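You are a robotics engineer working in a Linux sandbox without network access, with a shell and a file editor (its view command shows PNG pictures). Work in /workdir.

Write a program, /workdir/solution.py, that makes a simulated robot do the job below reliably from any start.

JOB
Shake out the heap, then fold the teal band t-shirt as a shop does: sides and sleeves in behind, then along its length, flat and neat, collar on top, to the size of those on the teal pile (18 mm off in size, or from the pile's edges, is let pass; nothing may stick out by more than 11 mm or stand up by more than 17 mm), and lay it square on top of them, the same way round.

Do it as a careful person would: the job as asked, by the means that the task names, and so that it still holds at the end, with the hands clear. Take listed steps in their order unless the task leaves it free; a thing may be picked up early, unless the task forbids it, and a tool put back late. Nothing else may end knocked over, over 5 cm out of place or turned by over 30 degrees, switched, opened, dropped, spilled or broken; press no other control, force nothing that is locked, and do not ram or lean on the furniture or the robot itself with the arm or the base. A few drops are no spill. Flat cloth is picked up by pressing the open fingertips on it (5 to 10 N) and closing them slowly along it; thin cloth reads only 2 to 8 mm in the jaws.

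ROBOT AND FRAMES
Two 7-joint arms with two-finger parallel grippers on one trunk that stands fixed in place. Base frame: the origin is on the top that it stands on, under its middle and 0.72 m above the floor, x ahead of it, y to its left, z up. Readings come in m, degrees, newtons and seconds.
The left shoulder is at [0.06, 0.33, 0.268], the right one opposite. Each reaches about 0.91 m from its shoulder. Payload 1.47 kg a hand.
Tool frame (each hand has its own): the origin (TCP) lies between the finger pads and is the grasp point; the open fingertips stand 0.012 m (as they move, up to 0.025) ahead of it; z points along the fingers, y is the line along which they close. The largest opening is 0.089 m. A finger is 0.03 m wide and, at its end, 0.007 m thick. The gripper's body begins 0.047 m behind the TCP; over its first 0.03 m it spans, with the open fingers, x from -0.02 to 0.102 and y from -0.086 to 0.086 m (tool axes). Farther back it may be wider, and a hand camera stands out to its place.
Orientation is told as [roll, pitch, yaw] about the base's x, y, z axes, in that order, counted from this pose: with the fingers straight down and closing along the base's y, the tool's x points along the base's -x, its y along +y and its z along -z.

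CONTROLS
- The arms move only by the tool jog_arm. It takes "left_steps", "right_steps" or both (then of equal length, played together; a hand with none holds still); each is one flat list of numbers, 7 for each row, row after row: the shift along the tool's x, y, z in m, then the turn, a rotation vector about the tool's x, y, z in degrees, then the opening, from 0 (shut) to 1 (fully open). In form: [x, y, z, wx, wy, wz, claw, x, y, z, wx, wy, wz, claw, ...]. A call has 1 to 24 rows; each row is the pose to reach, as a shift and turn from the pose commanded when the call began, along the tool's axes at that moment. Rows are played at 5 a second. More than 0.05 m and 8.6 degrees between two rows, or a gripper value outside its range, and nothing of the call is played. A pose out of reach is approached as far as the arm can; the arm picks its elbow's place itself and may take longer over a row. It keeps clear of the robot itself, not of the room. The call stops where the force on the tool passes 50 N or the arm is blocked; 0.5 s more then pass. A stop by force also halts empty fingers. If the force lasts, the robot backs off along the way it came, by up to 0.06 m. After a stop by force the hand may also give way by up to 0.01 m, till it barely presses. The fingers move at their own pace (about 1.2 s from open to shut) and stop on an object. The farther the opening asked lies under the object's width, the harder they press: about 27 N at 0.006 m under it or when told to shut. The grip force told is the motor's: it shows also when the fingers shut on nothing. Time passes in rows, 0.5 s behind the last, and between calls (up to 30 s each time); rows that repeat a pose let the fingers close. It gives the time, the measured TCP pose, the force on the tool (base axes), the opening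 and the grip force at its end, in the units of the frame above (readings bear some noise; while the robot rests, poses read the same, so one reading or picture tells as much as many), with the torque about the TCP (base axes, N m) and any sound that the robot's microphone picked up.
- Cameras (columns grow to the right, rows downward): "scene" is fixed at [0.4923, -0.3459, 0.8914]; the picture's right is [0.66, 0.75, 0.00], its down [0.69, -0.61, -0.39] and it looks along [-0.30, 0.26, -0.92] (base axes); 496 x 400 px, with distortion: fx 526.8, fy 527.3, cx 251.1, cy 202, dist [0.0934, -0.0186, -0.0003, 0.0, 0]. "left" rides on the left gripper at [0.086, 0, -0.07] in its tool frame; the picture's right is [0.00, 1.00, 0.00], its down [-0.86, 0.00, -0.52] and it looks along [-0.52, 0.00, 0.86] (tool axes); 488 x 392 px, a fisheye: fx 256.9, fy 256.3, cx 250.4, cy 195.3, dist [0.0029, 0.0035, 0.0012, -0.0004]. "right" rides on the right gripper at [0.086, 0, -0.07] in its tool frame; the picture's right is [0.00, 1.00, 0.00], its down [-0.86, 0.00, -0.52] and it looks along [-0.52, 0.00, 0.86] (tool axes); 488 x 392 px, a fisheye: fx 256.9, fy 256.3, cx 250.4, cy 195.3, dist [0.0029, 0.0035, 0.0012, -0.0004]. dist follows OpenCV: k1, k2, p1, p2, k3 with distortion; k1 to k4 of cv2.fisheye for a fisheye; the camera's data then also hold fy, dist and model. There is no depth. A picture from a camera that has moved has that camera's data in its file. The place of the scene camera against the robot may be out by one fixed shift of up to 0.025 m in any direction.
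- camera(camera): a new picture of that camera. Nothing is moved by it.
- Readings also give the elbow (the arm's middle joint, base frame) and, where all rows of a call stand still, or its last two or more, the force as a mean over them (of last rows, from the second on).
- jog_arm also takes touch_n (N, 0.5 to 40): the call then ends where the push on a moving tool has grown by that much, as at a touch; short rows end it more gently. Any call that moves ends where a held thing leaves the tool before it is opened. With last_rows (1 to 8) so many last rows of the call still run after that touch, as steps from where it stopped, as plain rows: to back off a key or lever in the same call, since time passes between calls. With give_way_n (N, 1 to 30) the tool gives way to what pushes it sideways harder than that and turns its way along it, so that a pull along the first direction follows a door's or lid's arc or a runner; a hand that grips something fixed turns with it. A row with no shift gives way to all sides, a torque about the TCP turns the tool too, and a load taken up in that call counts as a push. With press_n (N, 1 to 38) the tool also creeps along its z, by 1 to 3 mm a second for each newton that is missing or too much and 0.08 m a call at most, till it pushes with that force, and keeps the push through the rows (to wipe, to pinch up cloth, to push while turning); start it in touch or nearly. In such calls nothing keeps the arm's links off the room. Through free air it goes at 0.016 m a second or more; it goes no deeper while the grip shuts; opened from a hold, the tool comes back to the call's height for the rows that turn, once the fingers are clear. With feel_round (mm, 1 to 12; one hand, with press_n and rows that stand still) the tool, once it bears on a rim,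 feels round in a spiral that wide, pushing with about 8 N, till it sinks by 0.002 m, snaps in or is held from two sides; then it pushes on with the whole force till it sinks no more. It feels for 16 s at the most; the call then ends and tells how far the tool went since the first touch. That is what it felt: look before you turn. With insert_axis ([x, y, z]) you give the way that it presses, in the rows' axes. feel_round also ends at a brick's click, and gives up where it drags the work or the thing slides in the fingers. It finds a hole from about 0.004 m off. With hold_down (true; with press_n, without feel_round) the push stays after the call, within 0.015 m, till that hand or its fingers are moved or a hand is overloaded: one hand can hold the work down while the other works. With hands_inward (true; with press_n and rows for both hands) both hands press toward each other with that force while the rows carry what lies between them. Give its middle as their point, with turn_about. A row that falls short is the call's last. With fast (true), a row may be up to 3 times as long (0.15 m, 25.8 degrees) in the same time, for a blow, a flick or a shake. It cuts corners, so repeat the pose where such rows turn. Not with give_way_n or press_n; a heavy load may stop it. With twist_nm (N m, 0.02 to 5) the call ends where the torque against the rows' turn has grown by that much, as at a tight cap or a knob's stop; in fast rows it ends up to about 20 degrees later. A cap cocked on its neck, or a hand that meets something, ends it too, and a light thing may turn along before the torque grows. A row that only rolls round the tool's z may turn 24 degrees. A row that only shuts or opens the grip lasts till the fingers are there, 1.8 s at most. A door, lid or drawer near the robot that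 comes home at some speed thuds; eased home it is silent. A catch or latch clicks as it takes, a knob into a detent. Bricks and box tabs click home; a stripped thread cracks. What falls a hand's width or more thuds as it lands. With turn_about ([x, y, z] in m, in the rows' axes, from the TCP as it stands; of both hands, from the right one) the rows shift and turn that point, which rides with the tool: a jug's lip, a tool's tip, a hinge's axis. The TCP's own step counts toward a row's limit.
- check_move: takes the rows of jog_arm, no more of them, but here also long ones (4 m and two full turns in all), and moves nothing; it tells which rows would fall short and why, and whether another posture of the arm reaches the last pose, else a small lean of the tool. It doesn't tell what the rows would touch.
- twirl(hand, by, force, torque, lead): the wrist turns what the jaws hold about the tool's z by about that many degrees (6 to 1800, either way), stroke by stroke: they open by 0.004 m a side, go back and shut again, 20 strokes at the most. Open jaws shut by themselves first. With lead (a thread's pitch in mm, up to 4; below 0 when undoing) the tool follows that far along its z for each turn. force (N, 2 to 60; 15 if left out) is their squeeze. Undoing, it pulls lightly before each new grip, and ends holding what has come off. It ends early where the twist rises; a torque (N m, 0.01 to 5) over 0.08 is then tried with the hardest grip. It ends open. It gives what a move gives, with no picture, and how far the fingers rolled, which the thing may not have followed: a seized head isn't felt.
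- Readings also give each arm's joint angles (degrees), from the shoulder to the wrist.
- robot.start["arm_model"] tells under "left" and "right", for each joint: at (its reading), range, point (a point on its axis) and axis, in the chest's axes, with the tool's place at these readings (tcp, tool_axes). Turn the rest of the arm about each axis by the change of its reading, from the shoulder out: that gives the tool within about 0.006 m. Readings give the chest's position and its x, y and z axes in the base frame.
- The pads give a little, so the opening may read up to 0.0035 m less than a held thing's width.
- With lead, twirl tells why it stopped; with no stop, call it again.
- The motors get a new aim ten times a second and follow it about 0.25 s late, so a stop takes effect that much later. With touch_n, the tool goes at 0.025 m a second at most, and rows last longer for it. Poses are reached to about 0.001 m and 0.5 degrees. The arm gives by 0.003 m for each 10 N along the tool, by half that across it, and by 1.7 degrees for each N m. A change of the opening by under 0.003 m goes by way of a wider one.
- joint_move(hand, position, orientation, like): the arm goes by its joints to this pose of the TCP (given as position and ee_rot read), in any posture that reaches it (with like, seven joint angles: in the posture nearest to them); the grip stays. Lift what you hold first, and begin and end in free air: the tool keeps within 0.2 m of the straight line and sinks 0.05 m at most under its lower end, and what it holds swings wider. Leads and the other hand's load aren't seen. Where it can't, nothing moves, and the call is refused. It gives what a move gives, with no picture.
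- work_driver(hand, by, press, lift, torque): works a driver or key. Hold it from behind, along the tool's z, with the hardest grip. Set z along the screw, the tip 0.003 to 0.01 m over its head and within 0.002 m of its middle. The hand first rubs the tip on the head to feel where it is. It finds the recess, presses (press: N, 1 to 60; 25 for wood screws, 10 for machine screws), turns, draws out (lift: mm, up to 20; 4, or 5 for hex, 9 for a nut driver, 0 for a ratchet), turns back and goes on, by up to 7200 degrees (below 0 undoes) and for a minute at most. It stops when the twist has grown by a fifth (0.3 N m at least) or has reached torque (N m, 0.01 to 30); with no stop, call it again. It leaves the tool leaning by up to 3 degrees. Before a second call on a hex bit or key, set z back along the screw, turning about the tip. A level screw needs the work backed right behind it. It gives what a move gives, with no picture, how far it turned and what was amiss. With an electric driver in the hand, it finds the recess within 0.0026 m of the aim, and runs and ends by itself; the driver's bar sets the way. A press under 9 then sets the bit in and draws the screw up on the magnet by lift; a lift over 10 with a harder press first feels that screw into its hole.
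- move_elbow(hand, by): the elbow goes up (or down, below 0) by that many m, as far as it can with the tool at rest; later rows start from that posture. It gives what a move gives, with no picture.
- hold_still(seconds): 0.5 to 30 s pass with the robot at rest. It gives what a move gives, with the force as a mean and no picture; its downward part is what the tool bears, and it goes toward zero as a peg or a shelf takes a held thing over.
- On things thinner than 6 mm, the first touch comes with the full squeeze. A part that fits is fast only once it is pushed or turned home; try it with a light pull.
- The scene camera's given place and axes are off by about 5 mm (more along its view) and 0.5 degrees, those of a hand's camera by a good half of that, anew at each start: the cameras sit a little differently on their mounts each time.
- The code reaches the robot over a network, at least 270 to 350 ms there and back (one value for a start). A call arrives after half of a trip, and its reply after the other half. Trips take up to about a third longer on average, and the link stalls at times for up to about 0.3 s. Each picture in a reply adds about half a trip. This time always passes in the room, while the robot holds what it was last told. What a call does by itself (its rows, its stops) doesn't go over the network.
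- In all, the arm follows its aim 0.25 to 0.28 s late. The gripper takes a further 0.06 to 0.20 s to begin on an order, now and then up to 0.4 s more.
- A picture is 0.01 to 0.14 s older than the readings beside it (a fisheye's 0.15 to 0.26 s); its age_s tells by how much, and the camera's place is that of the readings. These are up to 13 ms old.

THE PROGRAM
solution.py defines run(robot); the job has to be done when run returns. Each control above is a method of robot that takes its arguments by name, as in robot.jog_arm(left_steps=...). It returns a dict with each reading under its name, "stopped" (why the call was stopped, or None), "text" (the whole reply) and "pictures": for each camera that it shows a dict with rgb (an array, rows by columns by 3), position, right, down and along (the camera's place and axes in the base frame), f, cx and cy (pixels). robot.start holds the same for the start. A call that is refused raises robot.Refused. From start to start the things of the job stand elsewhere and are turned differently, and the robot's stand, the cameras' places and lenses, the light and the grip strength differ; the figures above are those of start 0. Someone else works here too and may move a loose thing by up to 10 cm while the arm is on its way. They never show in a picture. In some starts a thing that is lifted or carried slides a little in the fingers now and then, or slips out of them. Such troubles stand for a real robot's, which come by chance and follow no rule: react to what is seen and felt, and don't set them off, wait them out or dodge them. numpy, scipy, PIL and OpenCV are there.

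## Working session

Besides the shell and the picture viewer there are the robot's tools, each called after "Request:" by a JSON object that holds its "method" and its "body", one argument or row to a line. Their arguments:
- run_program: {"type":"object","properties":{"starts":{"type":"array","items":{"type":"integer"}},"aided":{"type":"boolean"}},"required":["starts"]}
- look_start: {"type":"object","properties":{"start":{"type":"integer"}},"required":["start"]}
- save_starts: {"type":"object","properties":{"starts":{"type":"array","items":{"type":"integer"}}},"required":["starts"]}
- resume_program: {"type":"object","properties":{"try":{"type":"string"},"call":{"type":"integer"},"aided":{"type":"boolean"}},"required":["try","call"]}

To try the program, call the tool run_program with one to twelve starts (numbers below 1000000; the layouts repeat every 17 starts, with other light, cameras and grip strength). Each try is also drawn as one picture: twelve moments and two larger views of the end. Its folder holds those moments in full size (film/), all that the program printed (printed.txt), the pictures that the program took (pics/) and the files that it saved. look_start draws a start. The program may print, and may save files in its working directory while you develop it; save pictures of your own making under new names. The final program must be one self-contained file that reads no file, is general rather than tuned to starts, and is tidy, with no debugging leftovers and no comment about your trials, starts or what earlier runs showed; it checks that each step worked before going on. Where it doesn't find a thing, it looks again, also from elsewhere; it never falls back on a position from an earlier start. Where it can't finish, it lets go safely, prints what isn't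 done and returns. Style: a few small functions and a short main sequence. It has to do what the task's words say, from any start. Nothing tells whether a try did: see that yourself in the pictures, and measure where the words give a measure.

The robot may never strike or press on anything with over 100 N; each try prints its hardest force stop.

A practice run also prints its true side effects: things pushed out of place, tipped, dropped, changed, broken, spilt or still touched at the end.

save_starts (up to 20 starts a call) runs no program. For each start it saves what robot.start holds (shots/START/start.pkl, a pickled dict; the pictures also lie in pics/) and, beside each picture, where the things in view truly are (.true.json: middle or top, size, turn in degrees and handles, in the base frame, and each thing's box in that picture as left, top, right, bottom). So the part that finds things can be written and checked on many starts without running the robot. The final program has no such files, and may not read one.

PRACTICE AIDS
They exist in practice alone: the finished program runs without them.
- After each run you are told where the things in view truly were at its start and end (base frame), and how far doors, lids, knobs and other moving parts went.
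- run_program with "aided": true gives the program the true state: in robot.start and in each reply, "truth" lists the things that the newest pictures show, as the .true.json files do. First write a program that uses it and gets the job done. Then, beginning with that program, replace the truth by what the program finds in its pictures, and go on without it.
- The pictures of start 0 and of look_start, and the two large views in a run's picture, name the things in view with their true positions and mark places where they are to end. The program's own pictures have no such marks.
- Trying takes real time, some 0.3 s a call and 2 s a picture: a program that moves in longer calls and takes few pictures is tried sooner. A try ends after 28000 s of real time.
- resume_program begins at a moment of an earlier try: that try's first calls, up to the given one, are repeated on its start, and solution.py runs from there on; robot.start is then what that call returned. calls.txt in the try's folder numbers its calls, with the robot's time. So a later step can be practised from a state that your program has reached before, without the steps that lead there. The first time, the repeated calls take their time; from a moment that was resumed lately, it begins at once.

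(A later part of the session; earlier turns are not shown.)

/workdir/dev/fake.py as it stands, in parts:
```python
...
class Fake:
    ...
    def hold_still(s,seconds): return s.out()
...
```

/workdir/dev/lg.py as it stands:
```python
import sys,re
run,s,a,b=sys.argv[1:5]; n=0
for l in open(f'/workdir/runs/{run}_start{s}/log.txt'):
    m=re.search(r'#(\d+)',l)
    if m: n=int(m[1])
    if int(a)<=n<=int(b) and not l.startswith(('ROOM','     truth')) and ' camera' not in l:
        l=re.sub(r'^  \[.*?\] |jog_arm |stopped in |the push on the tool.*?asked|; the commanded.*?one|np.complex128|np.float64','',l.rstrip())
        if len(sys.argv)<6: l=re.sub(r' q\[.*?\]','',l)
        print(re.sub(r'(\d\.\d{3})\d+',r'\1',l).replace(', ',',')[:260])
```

View /workdir/view/a.png

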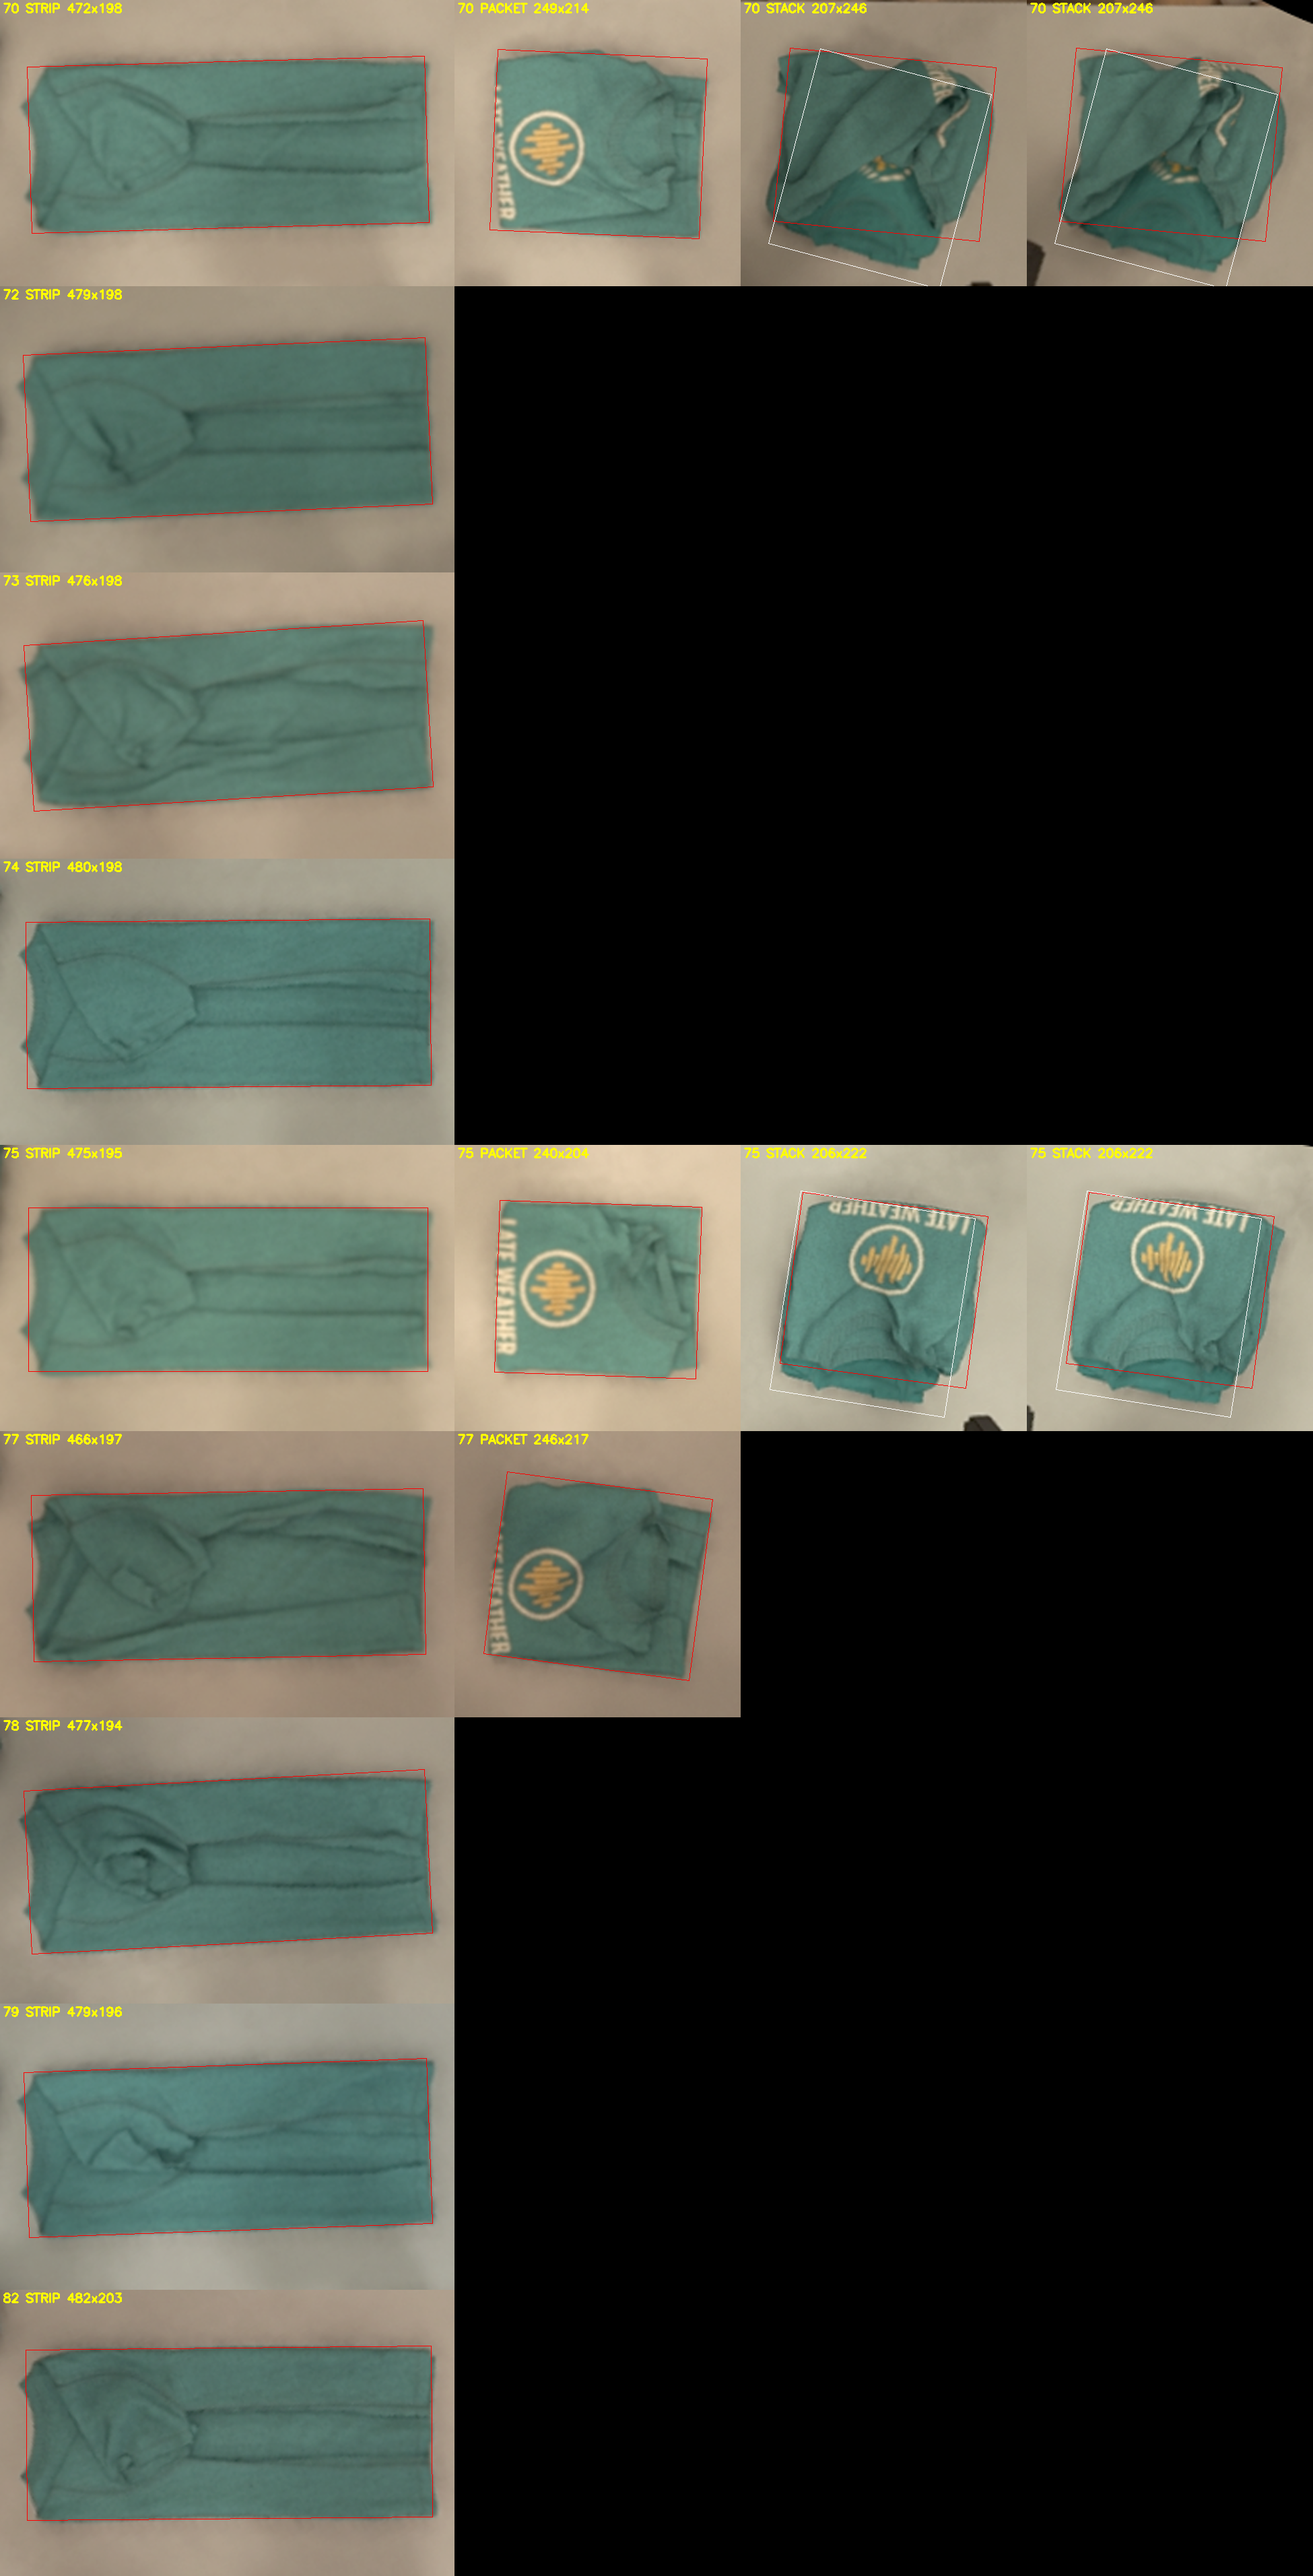

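```bash
cd /workdir; python3 dev/lg.py 024 74 105 118 q; echo; python3 dev/lg.py 024 72 108 116 q; echo; python3 dev/lg.py 024 73 179 186 q; echo;  python3 dev/lg.py 024 78 106 115 q; echo;  python3 dev/lg.py 024 79 138 144 q; echo; python3 dev/lg.py 024 82 138 147 q
```

```text
t=286.2 #105 1   L [0.295,0.329,0.423] F[0.3,0.2,0.0] w88.5 q[0,-52,0,127,0,94,0] R [0.365,-0.134,0.503] F[-0.5,0.1,0.0] w88.9 q[32,-25,0,99,0,92,0]
STRIP {'centre': (0.360-0.061j),'axis': (0.008-1j),'length': 0.48,'width': 0.197} beyond 0.005 fill 0.991 False [200,196,194,194,195,198,195]
t=289.2 #107 joint_move    R [0.470,0.168,0.294] F[0.1,1.3,0.6] w88.9 q[50,40,0,50,0,90,50]
t=292.7 #108 joint_move    L [0.244,0.158,0.294] F[0.1,-0.4,0.2] w88.8 q[64,-48,-14,143,-11,84,-124]
t=295.2 #109 8   L [0.277,0.161,0.032] F[0.2,-0.4,-0.4] w39.9 q[64,-12,-30,168,-15,24,-131] R [0.437,0.165,0.032] F[0.1,0.2,0.5] w40.3 q[52,43,1,88,-1,49,53]
t=298.4 #110 8 {'press_n': 8}  L [0.279,0.160,0.028] F[0.9,0.9,7.7] w3.1 q[64,-11,-30,168,-15,22,-132] R [0.439,0.165,0.028] F[-0.7,-1.1,8.3] w0.1 q[52,44,1,88,-1,48,53]
t=299.8 #111 2   R [0.435,0.165,0.029] F[-0.3,0.3,-0.2] w57.4 q[52,43,1,88,-1,49,53]
t=303.8 #112 8 {'press_n': 8}  R [0.438,0.167,0.030] F[-0.4,-0.5,8.3] w6.4 q[52,44,1,88,-1,49,52]
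t=305.8 #113 6   L [0.273,0.231,0.080] F[0.3,0.1,-0.7] w2.9 q[48,-37,-31,173,-26,44,-136] R [0.434,0.237,0.077] F[-0.3,-0.4,-0.4] w5.0 q[56,52,1,64,-1,64,57]
t=310.1 #114 17   L [0.279,-0.180,0.042] F[0.0,0.7,0.4] w2.9 q[76,38,-9,93,2,60,-112] R [0.44,-0.181,0.041] F[-0.7,0.9,1.7] w5.0 q[13,9,2,143,50,31,-30]
t=312.8 #115 5   L [0.261,-0.193,0.101] F[-0.5,0.1,-0.3] w36.0 q[78,34,-10,89,2,68,-111] R [0.460,-0.192,0.100] F[-0.1,-0.3,0.4] w35.1 q[11,2,-1,140,39,41,-21]
t=314.8 #116 5   L [0.262,-0.190,0.260] F[1.3,0.4,0.2] w36.0 q[76,18,-8,88,2,76,-112] R [0.461,-0.181,0.292] F[0.3,-0.6,-0.5] w35.1 q[13,-10,7,117,1,73,19] left hand out of reach,approached as far as the arm can: row 5 (row 5: the arm would meet the other arm;
SETBACK the left hand fell short
t=316.0 #117 2   L [0.262,-0.19,0.271] F[-0.6,-0.6,0.5] w36.0 q[75,18,-8,86,2,78,-112] left hand out of reach,approached as far as the arm can: row 2 (row 2: the arm would meet the other arm; short by 0.029 m and 0.0 degrees)
t=317.2 #118 2   R [0.460,-0.181,0.331] F[-0.9,-0.4,0.3] w35.1 q[13,-10,7,111,1,80,19]

STRIP {'centre': (0.31-0.188j),'axis': (0.043-0.999j),'length': 0.478,'width': 0.197} beyond 0.004 fill 0.994 False [198,198,196,198,198,198,193]
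t=282.7 #109 joint_move    R [0.411,0.042,0.294] F[0.3,-0.3,-0.8] w88.4 q[41,6,7,98,-1,76,45]
t=285.8 #110 joint_move    L [0.188,0.032,0.293] F[-0.1,-0.2,0.2] w88.4 q[64,-30,2,134,1,76,-112]
t=288.9 #111 8   L [0.220,0.032,0.034] F[0.4,0.4,-0.3] w40.5 q[63,-1,-1,157,0,24,-116] R [0.378,0.045,0.031] F[0.6,-0.6,0.5] w39.6 q[48,22,2,124,-1,34,48]
t=292.3 #112 8 {'press_n': 8}  L [0.221,0.030,0.028] F[0.3,0.5,8.7] w3.2 q[63,1,-1,157,0,21,-116] R [0.380,0.045,0.028] F[-0.5,-2.6,7.2] w0.0 q[48,23,2,124,-2,33,48]
t=293.5 #113 2   R [0.376,0.042,0.031] F[-0.3,1.0,0.8] w38.4 q[47,22,2,124,-1,34,47]
t=300.7 #114 8 {'press_n': 8}  R [0.378,0.043,0.029] F[-0.3,-2.3,7.3] w6.2 q[47,22,2,124,-1,34,48]
t=303.7 #115 11   L [0.215,0.175,0.081] F[-0.6,0.6,-0.7] w2.6 q[53,-31,-10,170,-6,48,-129] R [0.369,0.194,0.079] F[-0.8,-0.8,0.7] w4.6 q[43,38,21,91,-16,54,66] left hand out of reach,approached as far as the arm can: row 9 (row 9: the arm would meet the other 
SETBACK the left hand fell short
t=305.5 #116 2   L [0.220,0.173,0.120] F[-0.5,-0.4,0.3] w36.0 q[52,-36,-10,166,-5,58,-129]

STRIP {'centre': (0.355-0.052j),'axis': (0.061-0.998j),'length': 0.475,'width': 0.197} beyond 0.008 fill 0.988 False [190,195,196,197,200,198,195]
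t=460.3 #180 joint_move    R [0.448,0.178,0.294] F[0.2,0.3,0.5] w88.3 q[52,37,0,54,0,89,49]
t=463.7 #181 joint_move    L [0.24,0.166,0.294] F[-0.4,-0.2,0.6] w88.6 q[63,-50,-14,144,-10,85,-122]
t=466.1 #182 8   L [0.270,0.166,0.033] F[-0.3,-0.2,0.0] w40.1 q[62,-14,-29,169,-17,24,-127] R [0.419,0.173,0.031] F[0.3,0.6,0.3] w40.1 q[54,42,1,90,-1,48,51]
t=469.5 #183 8 {'press_n': 8}  L [0.273,0.165,0.028] F[0.2,-0.6,6.7] w3.4 q[62,-12,-30,170,-16,22,-128] R [0.421,0.175,0.028] F[0.9,-1.9,7.2] w2.6 q[54,43,1,89,-1,48,52]
t=471.5 #184 5   L [0.264,0.232,0.081] F[0.3,0.5,-0.9] w3.4 q[49,-38,-30,173,-25,46,-133] R [0.410,0.237,0.079] F[0.0,-0.4,0.7] w2.6 q[57,48,2,70,-1,61,55]
t=475.1 #185 17   L [0.275,-0.011,0.101] F[-0.8,0.0,-0.8] w3.4 q[72,3,-13,135,-3,48,-116] R [0.426,-0.027,0.097] F[0.2,-0.3,-0.1] w2.6 q[30,8,6,133,22,33,15] left hand out of reach,approached as far as the arm can: row 10 (row 10: the arm would meet the other 
SETBACK the left hand fell short
t=477.6 #186 2   R [0.427,-0.039,0.135] F[0.3,0.7,-0.7] w35.6 q[29,3,5,132,20,39,16]

STRIP {'centre': (0.354-0.136j),'axis': (0.052-0.998j),'length': 0.476,'width': 0.194} beyond 0.005 fill 0.985 False [194,194,193,195,192,188,184]
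t=293.6 #107 joint_move    R [0.451,0.092,0.294] F[0.5,1.2,-1.0] w88.2 q[46,20,1,80,-1,80,45]
t=297.1 #108 joint_move    L [0.235,0.080,0.294] F[0.7,0.2,-0.7] w88.8 q[58,-34,-3,137,-2,78,-121]
t=299.6 #109 8   L [0.265,0.082,0.032] F[-1.0,0.4,-0.3] w39.6 q[57,-3,-6,159,-1,23,-126] R [0.421,0.091,0.033] F[0.0,0.6,0.6] w40.0 q[47,31,2,108,-1,40,47]
t=306.9 #110 8 {'press_n': 8}  L [0.267,0.080,0.028] F[-0.7,2.0,9.0] w3.1 q[57,-2,-6,159,0,22,-126] R [0.423,0.092,0.029] F[-0.5,-1.4,7.3] w2.4 q[47,32,2,108,-2,39,48]
t=309.6 #111 9   L [0.258,0.229,0.081] F[1.0,0.7,-0.2] w2.6 q[40,-36,-17,173,-14,45,-141] R [0.411,0.235,0.079] F[-0.6,0.1,-0.2] w2.2 q[56,48,4,71,-3,61,56]
t=313.9 #112 17   L [0.274,-0.180,0.043] F[0.3,0.6,0.1] w2.6 q[65,38,4,94,-7,60,-104] R [0.431,-0.179,0.040] F[-0.1,0.0,0.1] w2.2 q[12,9,2,144,49,33,-32]
t=316.4 #113 5   L [0.254,-0.193,0.102] F[0.2,0.0,-0.6] w36.1 q[66,34,6,90,-7,68,-103] R [0.452,-0.189,0.100] F[0.1,-0.8,0.5] w35.2 q[10,2,0,140,39,42,-23]
t=318.3 #114 5   L [0.256,-0.189,0.259] F[0.9,-0.7,-0.2] w36.1 q[62,18,9,89,-3,76,-106] R [0.452,-0.178,0.290] F[0.5,-0.7,-0.4] w35.2 q[12,-11,8,118,2,73,16] left hand out of reach,approached as far as the arm can: row 5 (row 5: the arm would meet the other ar
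SETBACK the left hand fell short
t=319.7 #115 2   L [0.257,-0.190,0.270] F[0.5,-0.1,-0.7] w36.1 q[62,18,9,87,-3,78,-106] left hand out of reach,approached as far as the arm can: row 2 (row 2: the arm would meet the other arm; short by 0.029 m and 0.0 degrees)

STRIP {'centre': (0.311-0.108j),'axis': (0.034-0.999j),'length': 0.479,'width': 0.196} beyond 0.007 fill 0.994 False [196,195,193,197,195,196,192]
t=365.9 #139 joint_move    R [0.413,0.122,0.296] F[0.3,-0.3,-0.4] w88.9 q[52,19,0,81,0,80,50]
t=369.2 #140 joint_move    L [0.192,0.108,0.294] F[0.2,-0.3,0.8] w88.9 q[63,-45,-2,143,-2,82,-117]
t=372.4 #141 8   L [0.225,0.110,0.033] F[0.4,0.0,0.1] w39.6 q[60,-11,-8,168,-4,23,-122] R [0.380,0.120,0.031] F[-0.3,-1.0,1.1] w39.9 q[54,31,1,109,-1,40,53]
t=379.7 #142 8 {'press_n': 8}  L [0.226,0.107,0.028] F[0.3,-1.4,8.1] w3.7 q[60,-10,-8,168,-4,21,-122] R [0.382,0.121,0.028] F[-0.2,-1.6,8.8] w1.6 q[53,32,1,109,-1,39,53]
t=381.5 #143 7  row 4 (right hand): the held thing left the tool L [0.224,0.124,0.061] F[0.2,-0.5,0.7] w3.2 q[58,-22,-8,170,-6,31,-122] R [0.379,0.134,0.061] F[-0.3,0.9,2.0] w0.5 q[43,30,14,106,-10,45,60]
SETBACK row 4 (right hand): the held thing left the tool
t=383.4 #144 2   L [0.221,0.126,0.101] F[-0.3,0.4,0.1] w35.2 q[58,-32,-8,168,-6,43,-122]

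STRIP {'centre': (0.364-0.089j),'axis': (0.008-1j),'length': 0.481,'width': 0.202} beyond 0.004 fill 0.988 False [201,202,200,200,202,202,198]
t=382.8 #139 joint_move    R [0.475,0.140,0.294] F[0.3,0.4,-0.6] w88.7 q[49,33,-1,60,0,86,48]
t=386.3 #140 joint_move    L [0.247,0.133,0.294] F[0.0,0.9,-0.6] w88.8 q[61,-43,-11,141,-7,81,-125]
t=388.9 #141 8   L [0.279,0.135,0.034] F[0.0,-0.5,-0.5] w40.1 q[62,-8,-22,164,-8,24,-132] R [0.443,0.136,0.031] F[-0.2,-1.1,1.1] w40.0 q[50,40,0,94,0,46,50]
t=392.3 #142 8 {'press_n': 8}  L [0.281,0.133,0.028] F[1.0,-0.2,7.8] w2.6 q[62,-7,-22,164,-7,21,-133] R [0.444,0.137,0.029] F[-0.1,-0.9,8.2] w1.7 q[50,40,0,94,0,46,50]
t=395.4 #143 7   L [0.276,0.235,0.079] F[0.1,-0.2,-0.6] w2.6 q[44,-35,-26,173,-23,42,-140] R [0.440,0.238,0.078] F[0.0,-0.9,0.7] w1.6 q[55,53,1,62,-1,65,56]
t=400.6 #144 17   L [0.279,-0.180,0.040] F[0.1,-0.8,0.8] w2.6 q[72,38,-4,93,-2,60,-110] R [0.441,-0.183,0.037] F[0.3,-0.4,1.1] w1.6 q[12,10,2,143,50,31,-31]
t=403.1 #145 5   L [0.259,-0.193,0.100] F[-0.1,0.1,0.3] w35.7 q[73,34,-3,90,-2,68,-108] R [0.462,-0.195,0.098] F[0.1,-0.7,0.4] w35.5 q[10,3,-1,140,40,41,-22]
t=405.1 #146 5   L [0.262,-0.191,0.261] F[0.3,-0.4,0.4] w35.7 q[71,18,-3,88,0,76,-111] R [0.461,-0.186,0.293] F[0.6,-0.1,-1.4] w35.5 q[12,-10,7,117,1,73,18] left hand out of reach,approached as far as the arm can: row 5 (row 5: the arm would meet the other arm
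SETBACK the left hand fell short
t=406.4 #147 2   L [0.262,-0.190,0.273] F[-0.4,-0.6,0.4] w35.7 q[71,18,-2,86,0,78,-111] left hand out of reach,approached as far as the arm can: row 2 (row 2: the arm would meet the other arm; short by 0.027 m and 0.0 degrees)
```

```bash
cd /workdir; python3 dev/lg.py 024 70 122 146 q; echo; python3 dev/lg.py 024 75 179 203 q; echo; python3 dev/lg.py 024 77 138 149 q
```

```text
STRIP {'centre': (0.314-0.132j),'axis': (0.026-0.999j),'length': 0.472,'width': 0.197} beyond 0.005 fill 0.989 False [198,198,195,197,196,194,190]
t=324.6 #123 joint_move    R [0.419,0.088,0.295] F[-0.4,0.2,-0.1] w88.9 q[48,14,2,88,0,78,48]
t=328.0 #124 joint_move    L [0.195,0.090,0.294] F[0.0,0.5,-0.2] w88.7 q[62,-40,-1,141,0,80,-118]
t=331.3 #125 8   L [0.229,0.091,0.033] F[0.0,-0.1,0.0] w39.6 q[59,-8,-5,165,-2,23,-122] R [0.388,0.087,0.032] F[-0.4,-0.8,0.5] w40.4 q[51,28,1,114,0,38,51]
t=334.5 #126 8 {'press_n': 8}  L [0.230,0.088,0.028] F[0.3,-1.0,8.2] w2.6 q[59,-6,-5,165,-2,21,-123] R [0.390,0.089,0.029] F[-0.8,-0.3,6.7] w1.6 q[52,29,0,114,-1,38,51]
t=337.7 #127 8   L [0.225,0.234,0.080] F[-0.3,-0.8,-0.4] w2.6 q[66,-46,-44,172,-34,60,-122] R [0.380,0.229,0.080] F[1.2,-0.6,1.0] w1.6 q[58,43,2,79,-2,58,59]
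t=342.0 #128 17   L [0.230,-0.171,0.041] F[-0.5,0.8,0.9] w2.6 q[94,37,-25,100,13,58,-115] R [0.391,-0.182,0.040] F[0.0,0.0,0.3] w1.6 q[22,2,-5,152,55,30,-34]
t=344.5 #129 5   L [0.212,-0.183,0.101] F[0.4,-0.3,0.1] w36.0 q[95,32,-25,97,10,66,-111] R [0.412,-0.196,0.100] F[-0.1,-1.2,0.4] w35.6 q[19,-6,-8,149,39,40,-22]
t=346.5 #130 5   L [0.211,-0.179,0.291] F[-0.3,-1.0,-0.1] w36.0 q[97,12,-27,94,6,76,-108] R [0.414,-0.183,0.293] F[0.7,0.7,0.6] w35.6 q[15,-18,6,125,2,74,19]
t=349.6 #131 joint_move    L [0.295,0.329,0.424] F[-0.3,0.0,0.4] w36.0 q[0,-52,0,127,0,94,0]
t=352.1 #132 joint_move    R [0.287,-0.131,0.354] F[-0.2,-0.7,-0.3] w35.6 q[28,-47,8,138,8,75,-8]
t=353.7 #133 1   L [0.295,0.329,0.424] F[0.4,0.4,-0.4] w88.9 q[0,-52,0,127,0,94,0] R [0.286,-0.131,0.353] F[0.4,0.2,0.3] w89.0 q[28,-47,8,138,8,75,-8]
PACKET {'centre': (0.289-0.094j),'axis': (0.043+0.999j),'length': 0.249,'width': 0.214} beyond 0.003 fill 0.959 (0.030+0.009j) [193,204,213,218,217,210,202]
t=356.4 #135 2   L [0.338,0.271,0.422] F[-0.3,-0.1,0.4] w88.9 q[6,-46,3,126,3,86,-4]
  pile {'centre': (0.375+0.265j),'axis': (0.965-0.258j),'length': 0.239,'width': 0.21,'print': (0.013-0.003j)}
t=359.6 #137 joint_move    R [0.417,-0.158,0.246] F[-0.4,-0.4,0.8] w89.0 q[26,-10,-2,124,1,72,-78]
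t=363.7 #138 joint_move    L [0.156,-0.147,0.246] F[0.6,-0.1,-0.1] w88.9 q[70,1,11,114,-6,63,155]
t=366.2 #139 8   L [0.186,-0.156,0.026] F[0.7,0.1,3.1] w54.0 q[69,24,7,124,-15,30,161] R [0.388,-0.166,0.026] F[-0.4,-0.9,1.3] w54.1 q[26,8,0,146,2,32,-78]
t=370.5 #140 10   L [0.187,-0.157,0.028] F[1.9,-1.0,4.9] w4.2 q[89,22,-11,128,-27,24,176] R [0.387,-0.165,0.028] F[-1.4,-1.3,5.9] w4.3 q[25,14,0,135,5,47,-82]
t=373.1 #141 5   L [0.194,-0.119,0.123] F[0.7,-0.3,-0.3] w4.2 q[70,8,3,126,0,46,146] R [0.381,-0.125,0.125] F[-0.9,-1.3,-0.5] w3.8 q[29,-8,3,144,0,44,-71]
t=378.9 #142 21   L [0.498,0.331,0.280] F[0.1,0.1,-1.5] w4.2 q[85,-33,-70,115,-31,80,-5] R [0.445,0.147,0.283] F[0.0,0.5,0.3] w3.5 q[46,29,8,69,-4,82,53]
t=382.2 #143 12   L [0.338,0.371,0.076] F[-0.2,-0.1,0.4] w4.2 q[54,-47,-70,161,-56,55,2] R [0.287,0.189,0.078] F[-0.6,-0.2,0.2] w3.5 q[59,29,8,104,-6,47,70]
t=384.8 #144 5   L [0.346,0.403,0.137] F[-0.2,-0.6,-0.2] w35.1 q[48,-54,-60,155,-49,68,-6] R [0.280,0.158,0.138] F[0.6,0.3,0.5] w35.7 q[57,18,9,109,-4,53,68]
t=388.1 #145 8   L [0.346,0.403,0.292] F[-0.2,0.8,-0.3] w35.1 q[49,-55,-41,136,-33,91,-9] R [0.359,-0.139,0.291] F[-0.2,-0.3,0.3] w35.7 q[42,-24,-8,130,-4,74,4]
PAT
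t=393.7 #146 24   L [0.413,0.253,0.084] F[-0.9,1.4,3.5] w40.6 q[80,-15,-70,149,-23,38,14]

STRIP {'centre': (0.354-0.090j),'axis': -1j,'length': 0.474,'width': 0.194} beyond 0.004 fill 0.987 False [198,198,192,193,192,191,186]
t=469.1 #180 joint_move    R [0.464,0.13,0.295] F[-0.8,0.0,0.0] w88.8 q[49,29,-1,67,0,84,48]
t=472.6 #181 joint_move    L [0.241,0.130,0.293] F[0.2,0.3,0.4] w89.0 q[61,-43,-10,141,-6,81,-125]
t=475.9 #182 8   L [0.272,0.131,0.033] F[0.1,-1.0,0.1] w39.8 q[61,-9,-20,165,-8,23,-132] R [0.430,0.131,0.031] F[0.1,-0.5,0.8] w39.6 q[51,38,0,97,0,45,51]
t=479.2 #183 8 {'press_n': 8}  L [0.274,0.129,0.028] F[0.3,-0.6,8.9] w2.0 q[61,-7,-20,165,-7,21,-132] R [0.432,0.131,0.028] F[-0.8,-1.9,8.1] w2.1 q[51,38,0,97,0,45,51]
t=481.5 #184 7   L [0.271,0.232,0.081] F[-0.3,0.6,-0.1] w2.0 q[44,-36,-25,173,-22,43,-140] R [0.429,0.230,0.079] F[-0.9,-0.1,-0.2] w2.1 q[56,50,1,68,-1,62,57]
t=485.6 #185 16   L [0.272,-0.171,0.041] F[0.4,0.1,1.6] w2.0 q[71,36,-3,97,-3,59,-110] R [0.432,-0.179,0.039] F[-0.1,0.5,0.0] w2.1 q[14,8,1,145,52,31,-31]
t=488.0 #186 5   L [0.253,-0.183,0.100] F[-0.2,0.6,-0.1] w36.2 q[72,32,-2,93,-3,67,-108] R [0.453,-0.190,0.099] F[-0.5,0.6,-0.1] w35.9 q[12,1,-1,141,40,40,-21]
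t=489.9 #187 5   L [0.255,-0.180,0.291] F[1.1,0.7,-0.3] w36.2 q[68,14,1,89,0,78,-111] R [0.452,-0.180,0.291] F[-0.4,0.3,-0.8] w35.9 q[13,-11,7,118,2,73,19]
t=493.2 #188 joint_move    L [0.294,0.329,0.424] F[2.0,-0.5,0.0] w36.2 q[1,-52,0,127,0,94,0]
t=495.1 #189 joint_move    R [0.325,-0.130,0.353] F[0.4,-0.1,0.4] w35.9 q[8,-43,19,134,17,74,-16]
t=496.6 #190 1   L [0.296,0.329,0.424] F[-0.1,0.0,0.3] w88.4 q[1,-52,0,127,0,94,0] R [0.325,-0.130,0.353] F[-0.2,0.4,0.7] w88.6 q[8,-43,19,134,17,74,-16]
PACKET {'centre': (0.348-0.094j),'axis': (0.034+0.999j),'length': 0.24,'width': 0.204} beyond 0.001 fill 0.997 (0.021+0.001j) [199,205,205,204,204,204,202]
t=498.7 #192 3   L [0.424,0.298,0.423] F[-0.4,-0.2,-0.6] w88.4 q[3,-31,2,117,1,80,-1]
  pile {'centre': (0.459+0.295j),'axis': (0.987-0.156j),'length': 0.239,'width': 0.21,'print': (0.013-0.005j)}
t=501.6 #194 joint_move    R [0.471,-0.153,0.245] F[-0.7,-0.5,-0.3] w88.6 q[19,0,4,114,1,72,-81]
t=505.6 #195 joint_move    L [0.221,-0.143,0.245] F[0.1,0.0,0.3] w88.4 q[60,3,14,112,-6,63,148]
t=508.1 #196 8   L [0.251,-0.152,0.028] F[-0.5,0.3,1.5] w53.8 q[60,26,9,121,-16,31,154] R [0.442,-0.159,0.027] F[0.7,0.6,1.2] w54.1 q[19,15,4,134,-1,36,-79]
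t=512.4 #197 10   L [0.253,-0.153,0.030] F[3.3,-0.8,4.7] w3.9 q[72,24,-1,125,-32,24,172] R [0.443,-0.158,0.028] F[-0.7,-0.2,6.0] w3.4 q[18,22,5,123,1,52,-81]
t=514.2 #198 5   L [0.257,-0.112,0.125] F[2.3,0.3,-0.2] w3.7 q[53,11,14,122,-3,48,141] R [0.436,-0.12,0.124] F[-2.5,-0.5,-1.6] w3.1 q[22,1,7,134,0,45,-74]
t=519.3 #199 21   L [0.571,0.37,0.283] F[0.0,-2.0,-0.1] w3.7 q[38,10,-46,99,7,74,-34] R [0.542,0.189,0.282] F[0.3,1.2,-0.1] w3.1 q[46,43,3,50,-2,76,42]
t=522.4 #200 11   L [0.411,0.394,0.078] F[0.0,-1.7,0.2] w3.7 q[38,-8,-50,151,-10,35,-27] R [0.387,0.216,0.080] F[0.6,1.3,-0.5] w3.1 q[57,42,2,82,-2,56,54]
t=525.0 #201 5   L [0.417,0.426,0.138] F[0.9,-0.6,0.0] w35.8 q[35,-17,-50,144,-17,48,-26] R [0.382,0.185,0.138] F[0.3,0.5,0.0] w35.7 q[56,31,3,89,-2,60,53]
t=527.6 #202 8   L [0.417,0.426,0.293] F[0.9,-0.3,0.0] w35.8 q[32,-28,-39,126,-17,77,-23] R [0.359,-0.099,0.293] F[-0.2,-0.2,-0.1] w35.7 q[42,-19,-4,126,-1,74,1]
PAT
t=533.5 #203 24   L [0.497,0.291,0.084] F[1.2,-0.6,1.7] w39.4 q[43,10,-38,134,10,39,-11]

STRIP {'centre': (0.363-0.059j),'axis': (0.017-0.999j),'length': 0.465,'width': 0.197} beyond 0.007 fill 0.987 False [199,194,194,198,199,196,189]
t=377.8 #139 joint_move    R [0.471,0.148,0.295] F[-0.5,-0.5,0.7] w88.9 q[49,35,0,57,0,88,48]
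t=381.3 #140 joint_move    L [0.247,0.167,0.294] F[-0.1,0.3,-0.3] w88.3 q[63,-49,-15,144,-11,84,-124]
t=383.8 #141 8   L [0.279,0.163,0.035] F[1.2,0.2,0.6] w39.6 q[64,-13,-31,168,-16,24,-130] R [0.440,0.152,0.031] F[-0.3,0.0,1.7] w40.8 q[51,41,1,91,-1,47,51]
t=391.0 #142 8 {'press_n': 8}  L [0.281,0.162,0.029] F[0.0,-0.3,8.3] w3.3 q[64,-11,-31,168,-16,22,-131] R [0.443,0.153,0.029] F[1.0,-1.7,8.5] w4.2 q[51,42,1,91,-1,47,52]
t=392.9 #143 5   L [0.276,0.235,0.081] F[-0.2,-0.5,0.3] w3.3 q[48,-37,-32,172,-27,44,-136] R [0.435,0.221,0.076] F[0.4,0.3,-0.1] w2.7 q[54,49,2,70,-2,61,56]
t=397.8 #144 16   L [0.283,-0.163,0.043] F[0.2,0.6,1.1] w3.3 q[76,36,-10,98,2,59,-113] R [0.443,-0.182,0.039] F[-0.1,1.3,0.9] w2.7 q[11,10,3,142,49,32,-31]
t=400.2 #145 5   L [0.263,-0.173,0.102] F[0.1,0.8,0.2] w35.0 q[79,31,-11,95,2,66,-112] R [0.464,-0.195,0.099] F[-0.6,-0.2,0.1] w36.0 q[9,3,0,139,39,42,-22]
t=402.3 #146 5   L [0.266,-0.170,0.291] F[-0.1,-0.6,0.5] w35.0 q[75,12,-9,91,2,77,-113] R [0.466,-0.184,0.293] F[-0.3,-0.5,0.1] w36.0 q[12,-9,8,116,1,73,18]
t=405.6 #147 joint_move    L [0.295,0.329,0.423] F[1.0,0.4,0.4] w35.0 q[0,-52,0,127,0,94,0]
t=407.5 #148 joint_move    R [0.335,-0.127,0.353] F[-0.4,0.2,-0.1] w36.0 q[3,-42,23,133,19,74,-18]
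t=409.0 #149 1   L [0.295,0.330,0.425] F[-0.1,-0.5,0.1] w89.0 q[0,-52,0,127,0,94,0] R [0.335,-0.127,0.353] F[-0.2,0.1,-0.7] w89.1 q[3,-42,23,133,19,74,-18]
```

```bash
cd /workdir; ls runs/024_start72/film; head -5 runs/024_start72/calls.txt; grep -n "" runs/024_start72/calls.txt | sed -n '105,112p' | cut -c1-150; cat > solution.py <<'E'
import time
def run(robot):
    print("begin", time.time())
    robot.hold_still(seconds=4)
    print("end", time.time())
E
```

```text
00_0s.png
01_18s.png
02_41s.png
03_61s.png
04_86s.png
05_108s.png
06_136s.png
07_165s.png
08_196s.png
09_233s.png
10_278s.png
11_317s.png
1 3.7 s joint_move
2 7.4 s joint_move
3 7.7 s camera
4 10.1 s jog_arm
5 10.3 s camera
105:105 275.0 s joint_move
106:106 278.0 s joint_move
107:107 279.5 s jog_arm
108:108 279.8 s camera
109:109 282.7 s joint_move
110:110 285.8 s joint_move
111:111 288.9 s jog_arm
112:112 292.3 s jog_arm
```

Request:
{"method": "resume_program", "body": {
  "try": "024_start72",
  "call": 3,
  "aided": true
}}

```text
start 72: the program ran to its end; ended at 13 s after 1 calls; force stops 0; side effects: none; picture: runs/025_start72/film.png
truly, at the start (base frame, m): teal band t-shirt middle [0.409, -0.328, 0.035], its own corners (two of the hem, then the upper outer ends) [[0.338, -0.291, 0.002], [0.414, -0.306, 0.001], [0.383, -0.425, 0.001], [0.384, -0.237, 0.003]], the middle of its top edge [0.472, -0.414, 0.002], 17% lying open; folded teal t-shirt middle [0.358, 0.209, 0.031], turned 105.0 degrees; folded teal t-shirt middle [0.359, 0.2, 0.01], turned 102.0 degrees
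truly, at the end (base frame, m): teal band t-shirt middle [0.409, -0.328, 0.035], its own corners (two of the hem, then the upper outer ends) [[0.338, -0.291, 0.002], [0.414, -0.306, 0.001], [0.383, -0.425, 0.001], [0.384, -0.237, 0.003]], the middle of its top edge [0.472, -0.414, 0.002], 17% lying open; folded teal t-shirt middle [0.358, 0.209, 0.031], turned 105.0 degrees; folded teal t-shirt middle [0.359, 0.2, 0.01], turned 102.0 degrees
begin 1797958113.5407777
end 1797958116.6363611
```

Request:
{"method": "resume_program", "body": {
  "try": "024_start74",
  "call": 3,
  "aided": true
}}

```text
start 74: the program ran to its end; ended at 13 s after 1 calls; force stops 0; side effects: none; picture: runs/026_start74/film.png
truly, at the start (base frame, m): teal band t-shirt middle [0.498, -0.132, 0.035], its own corners (two of the hem, then the upper outer ends) [[0.417, -0.136, 0.002], [0.491, -0.11, 0.001], [0.524, -0.229, 0.001], [0.43, -0.065, 0.003]], the middle of its top edge [0.595, -0.175, 0.002], 17% lying open; folded teal t-shirt middle [0.423, 0.336, 0.031], turned 74.0 degrees; folded teal t-shirt middle [0.425, 0.334, 0.01], turned 71.0 degrees
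truly, at the end (base frame, m): teal band t-shirt middle [0.498, -0.132, 0.035], its own corners (two of the hem, then the upper outer ends) [[0.417, -0.136, 0.002], [0.491, -0.11, 0.001], [0.524, -0.229, 0.001], [0.43, -0.065, 0.003]], the middle of its top edge [0.595, -0.175, 0.002], 17% lying open; folded teal t-shirt middle [0.423, 0.336, 0.031], turned 74.0 degrees; folded teal t-shirt middle [0.425, 0.334, 0.01], turned 71.0 degrees
begin 1797958172.114993
end 1797958174.6167943
```

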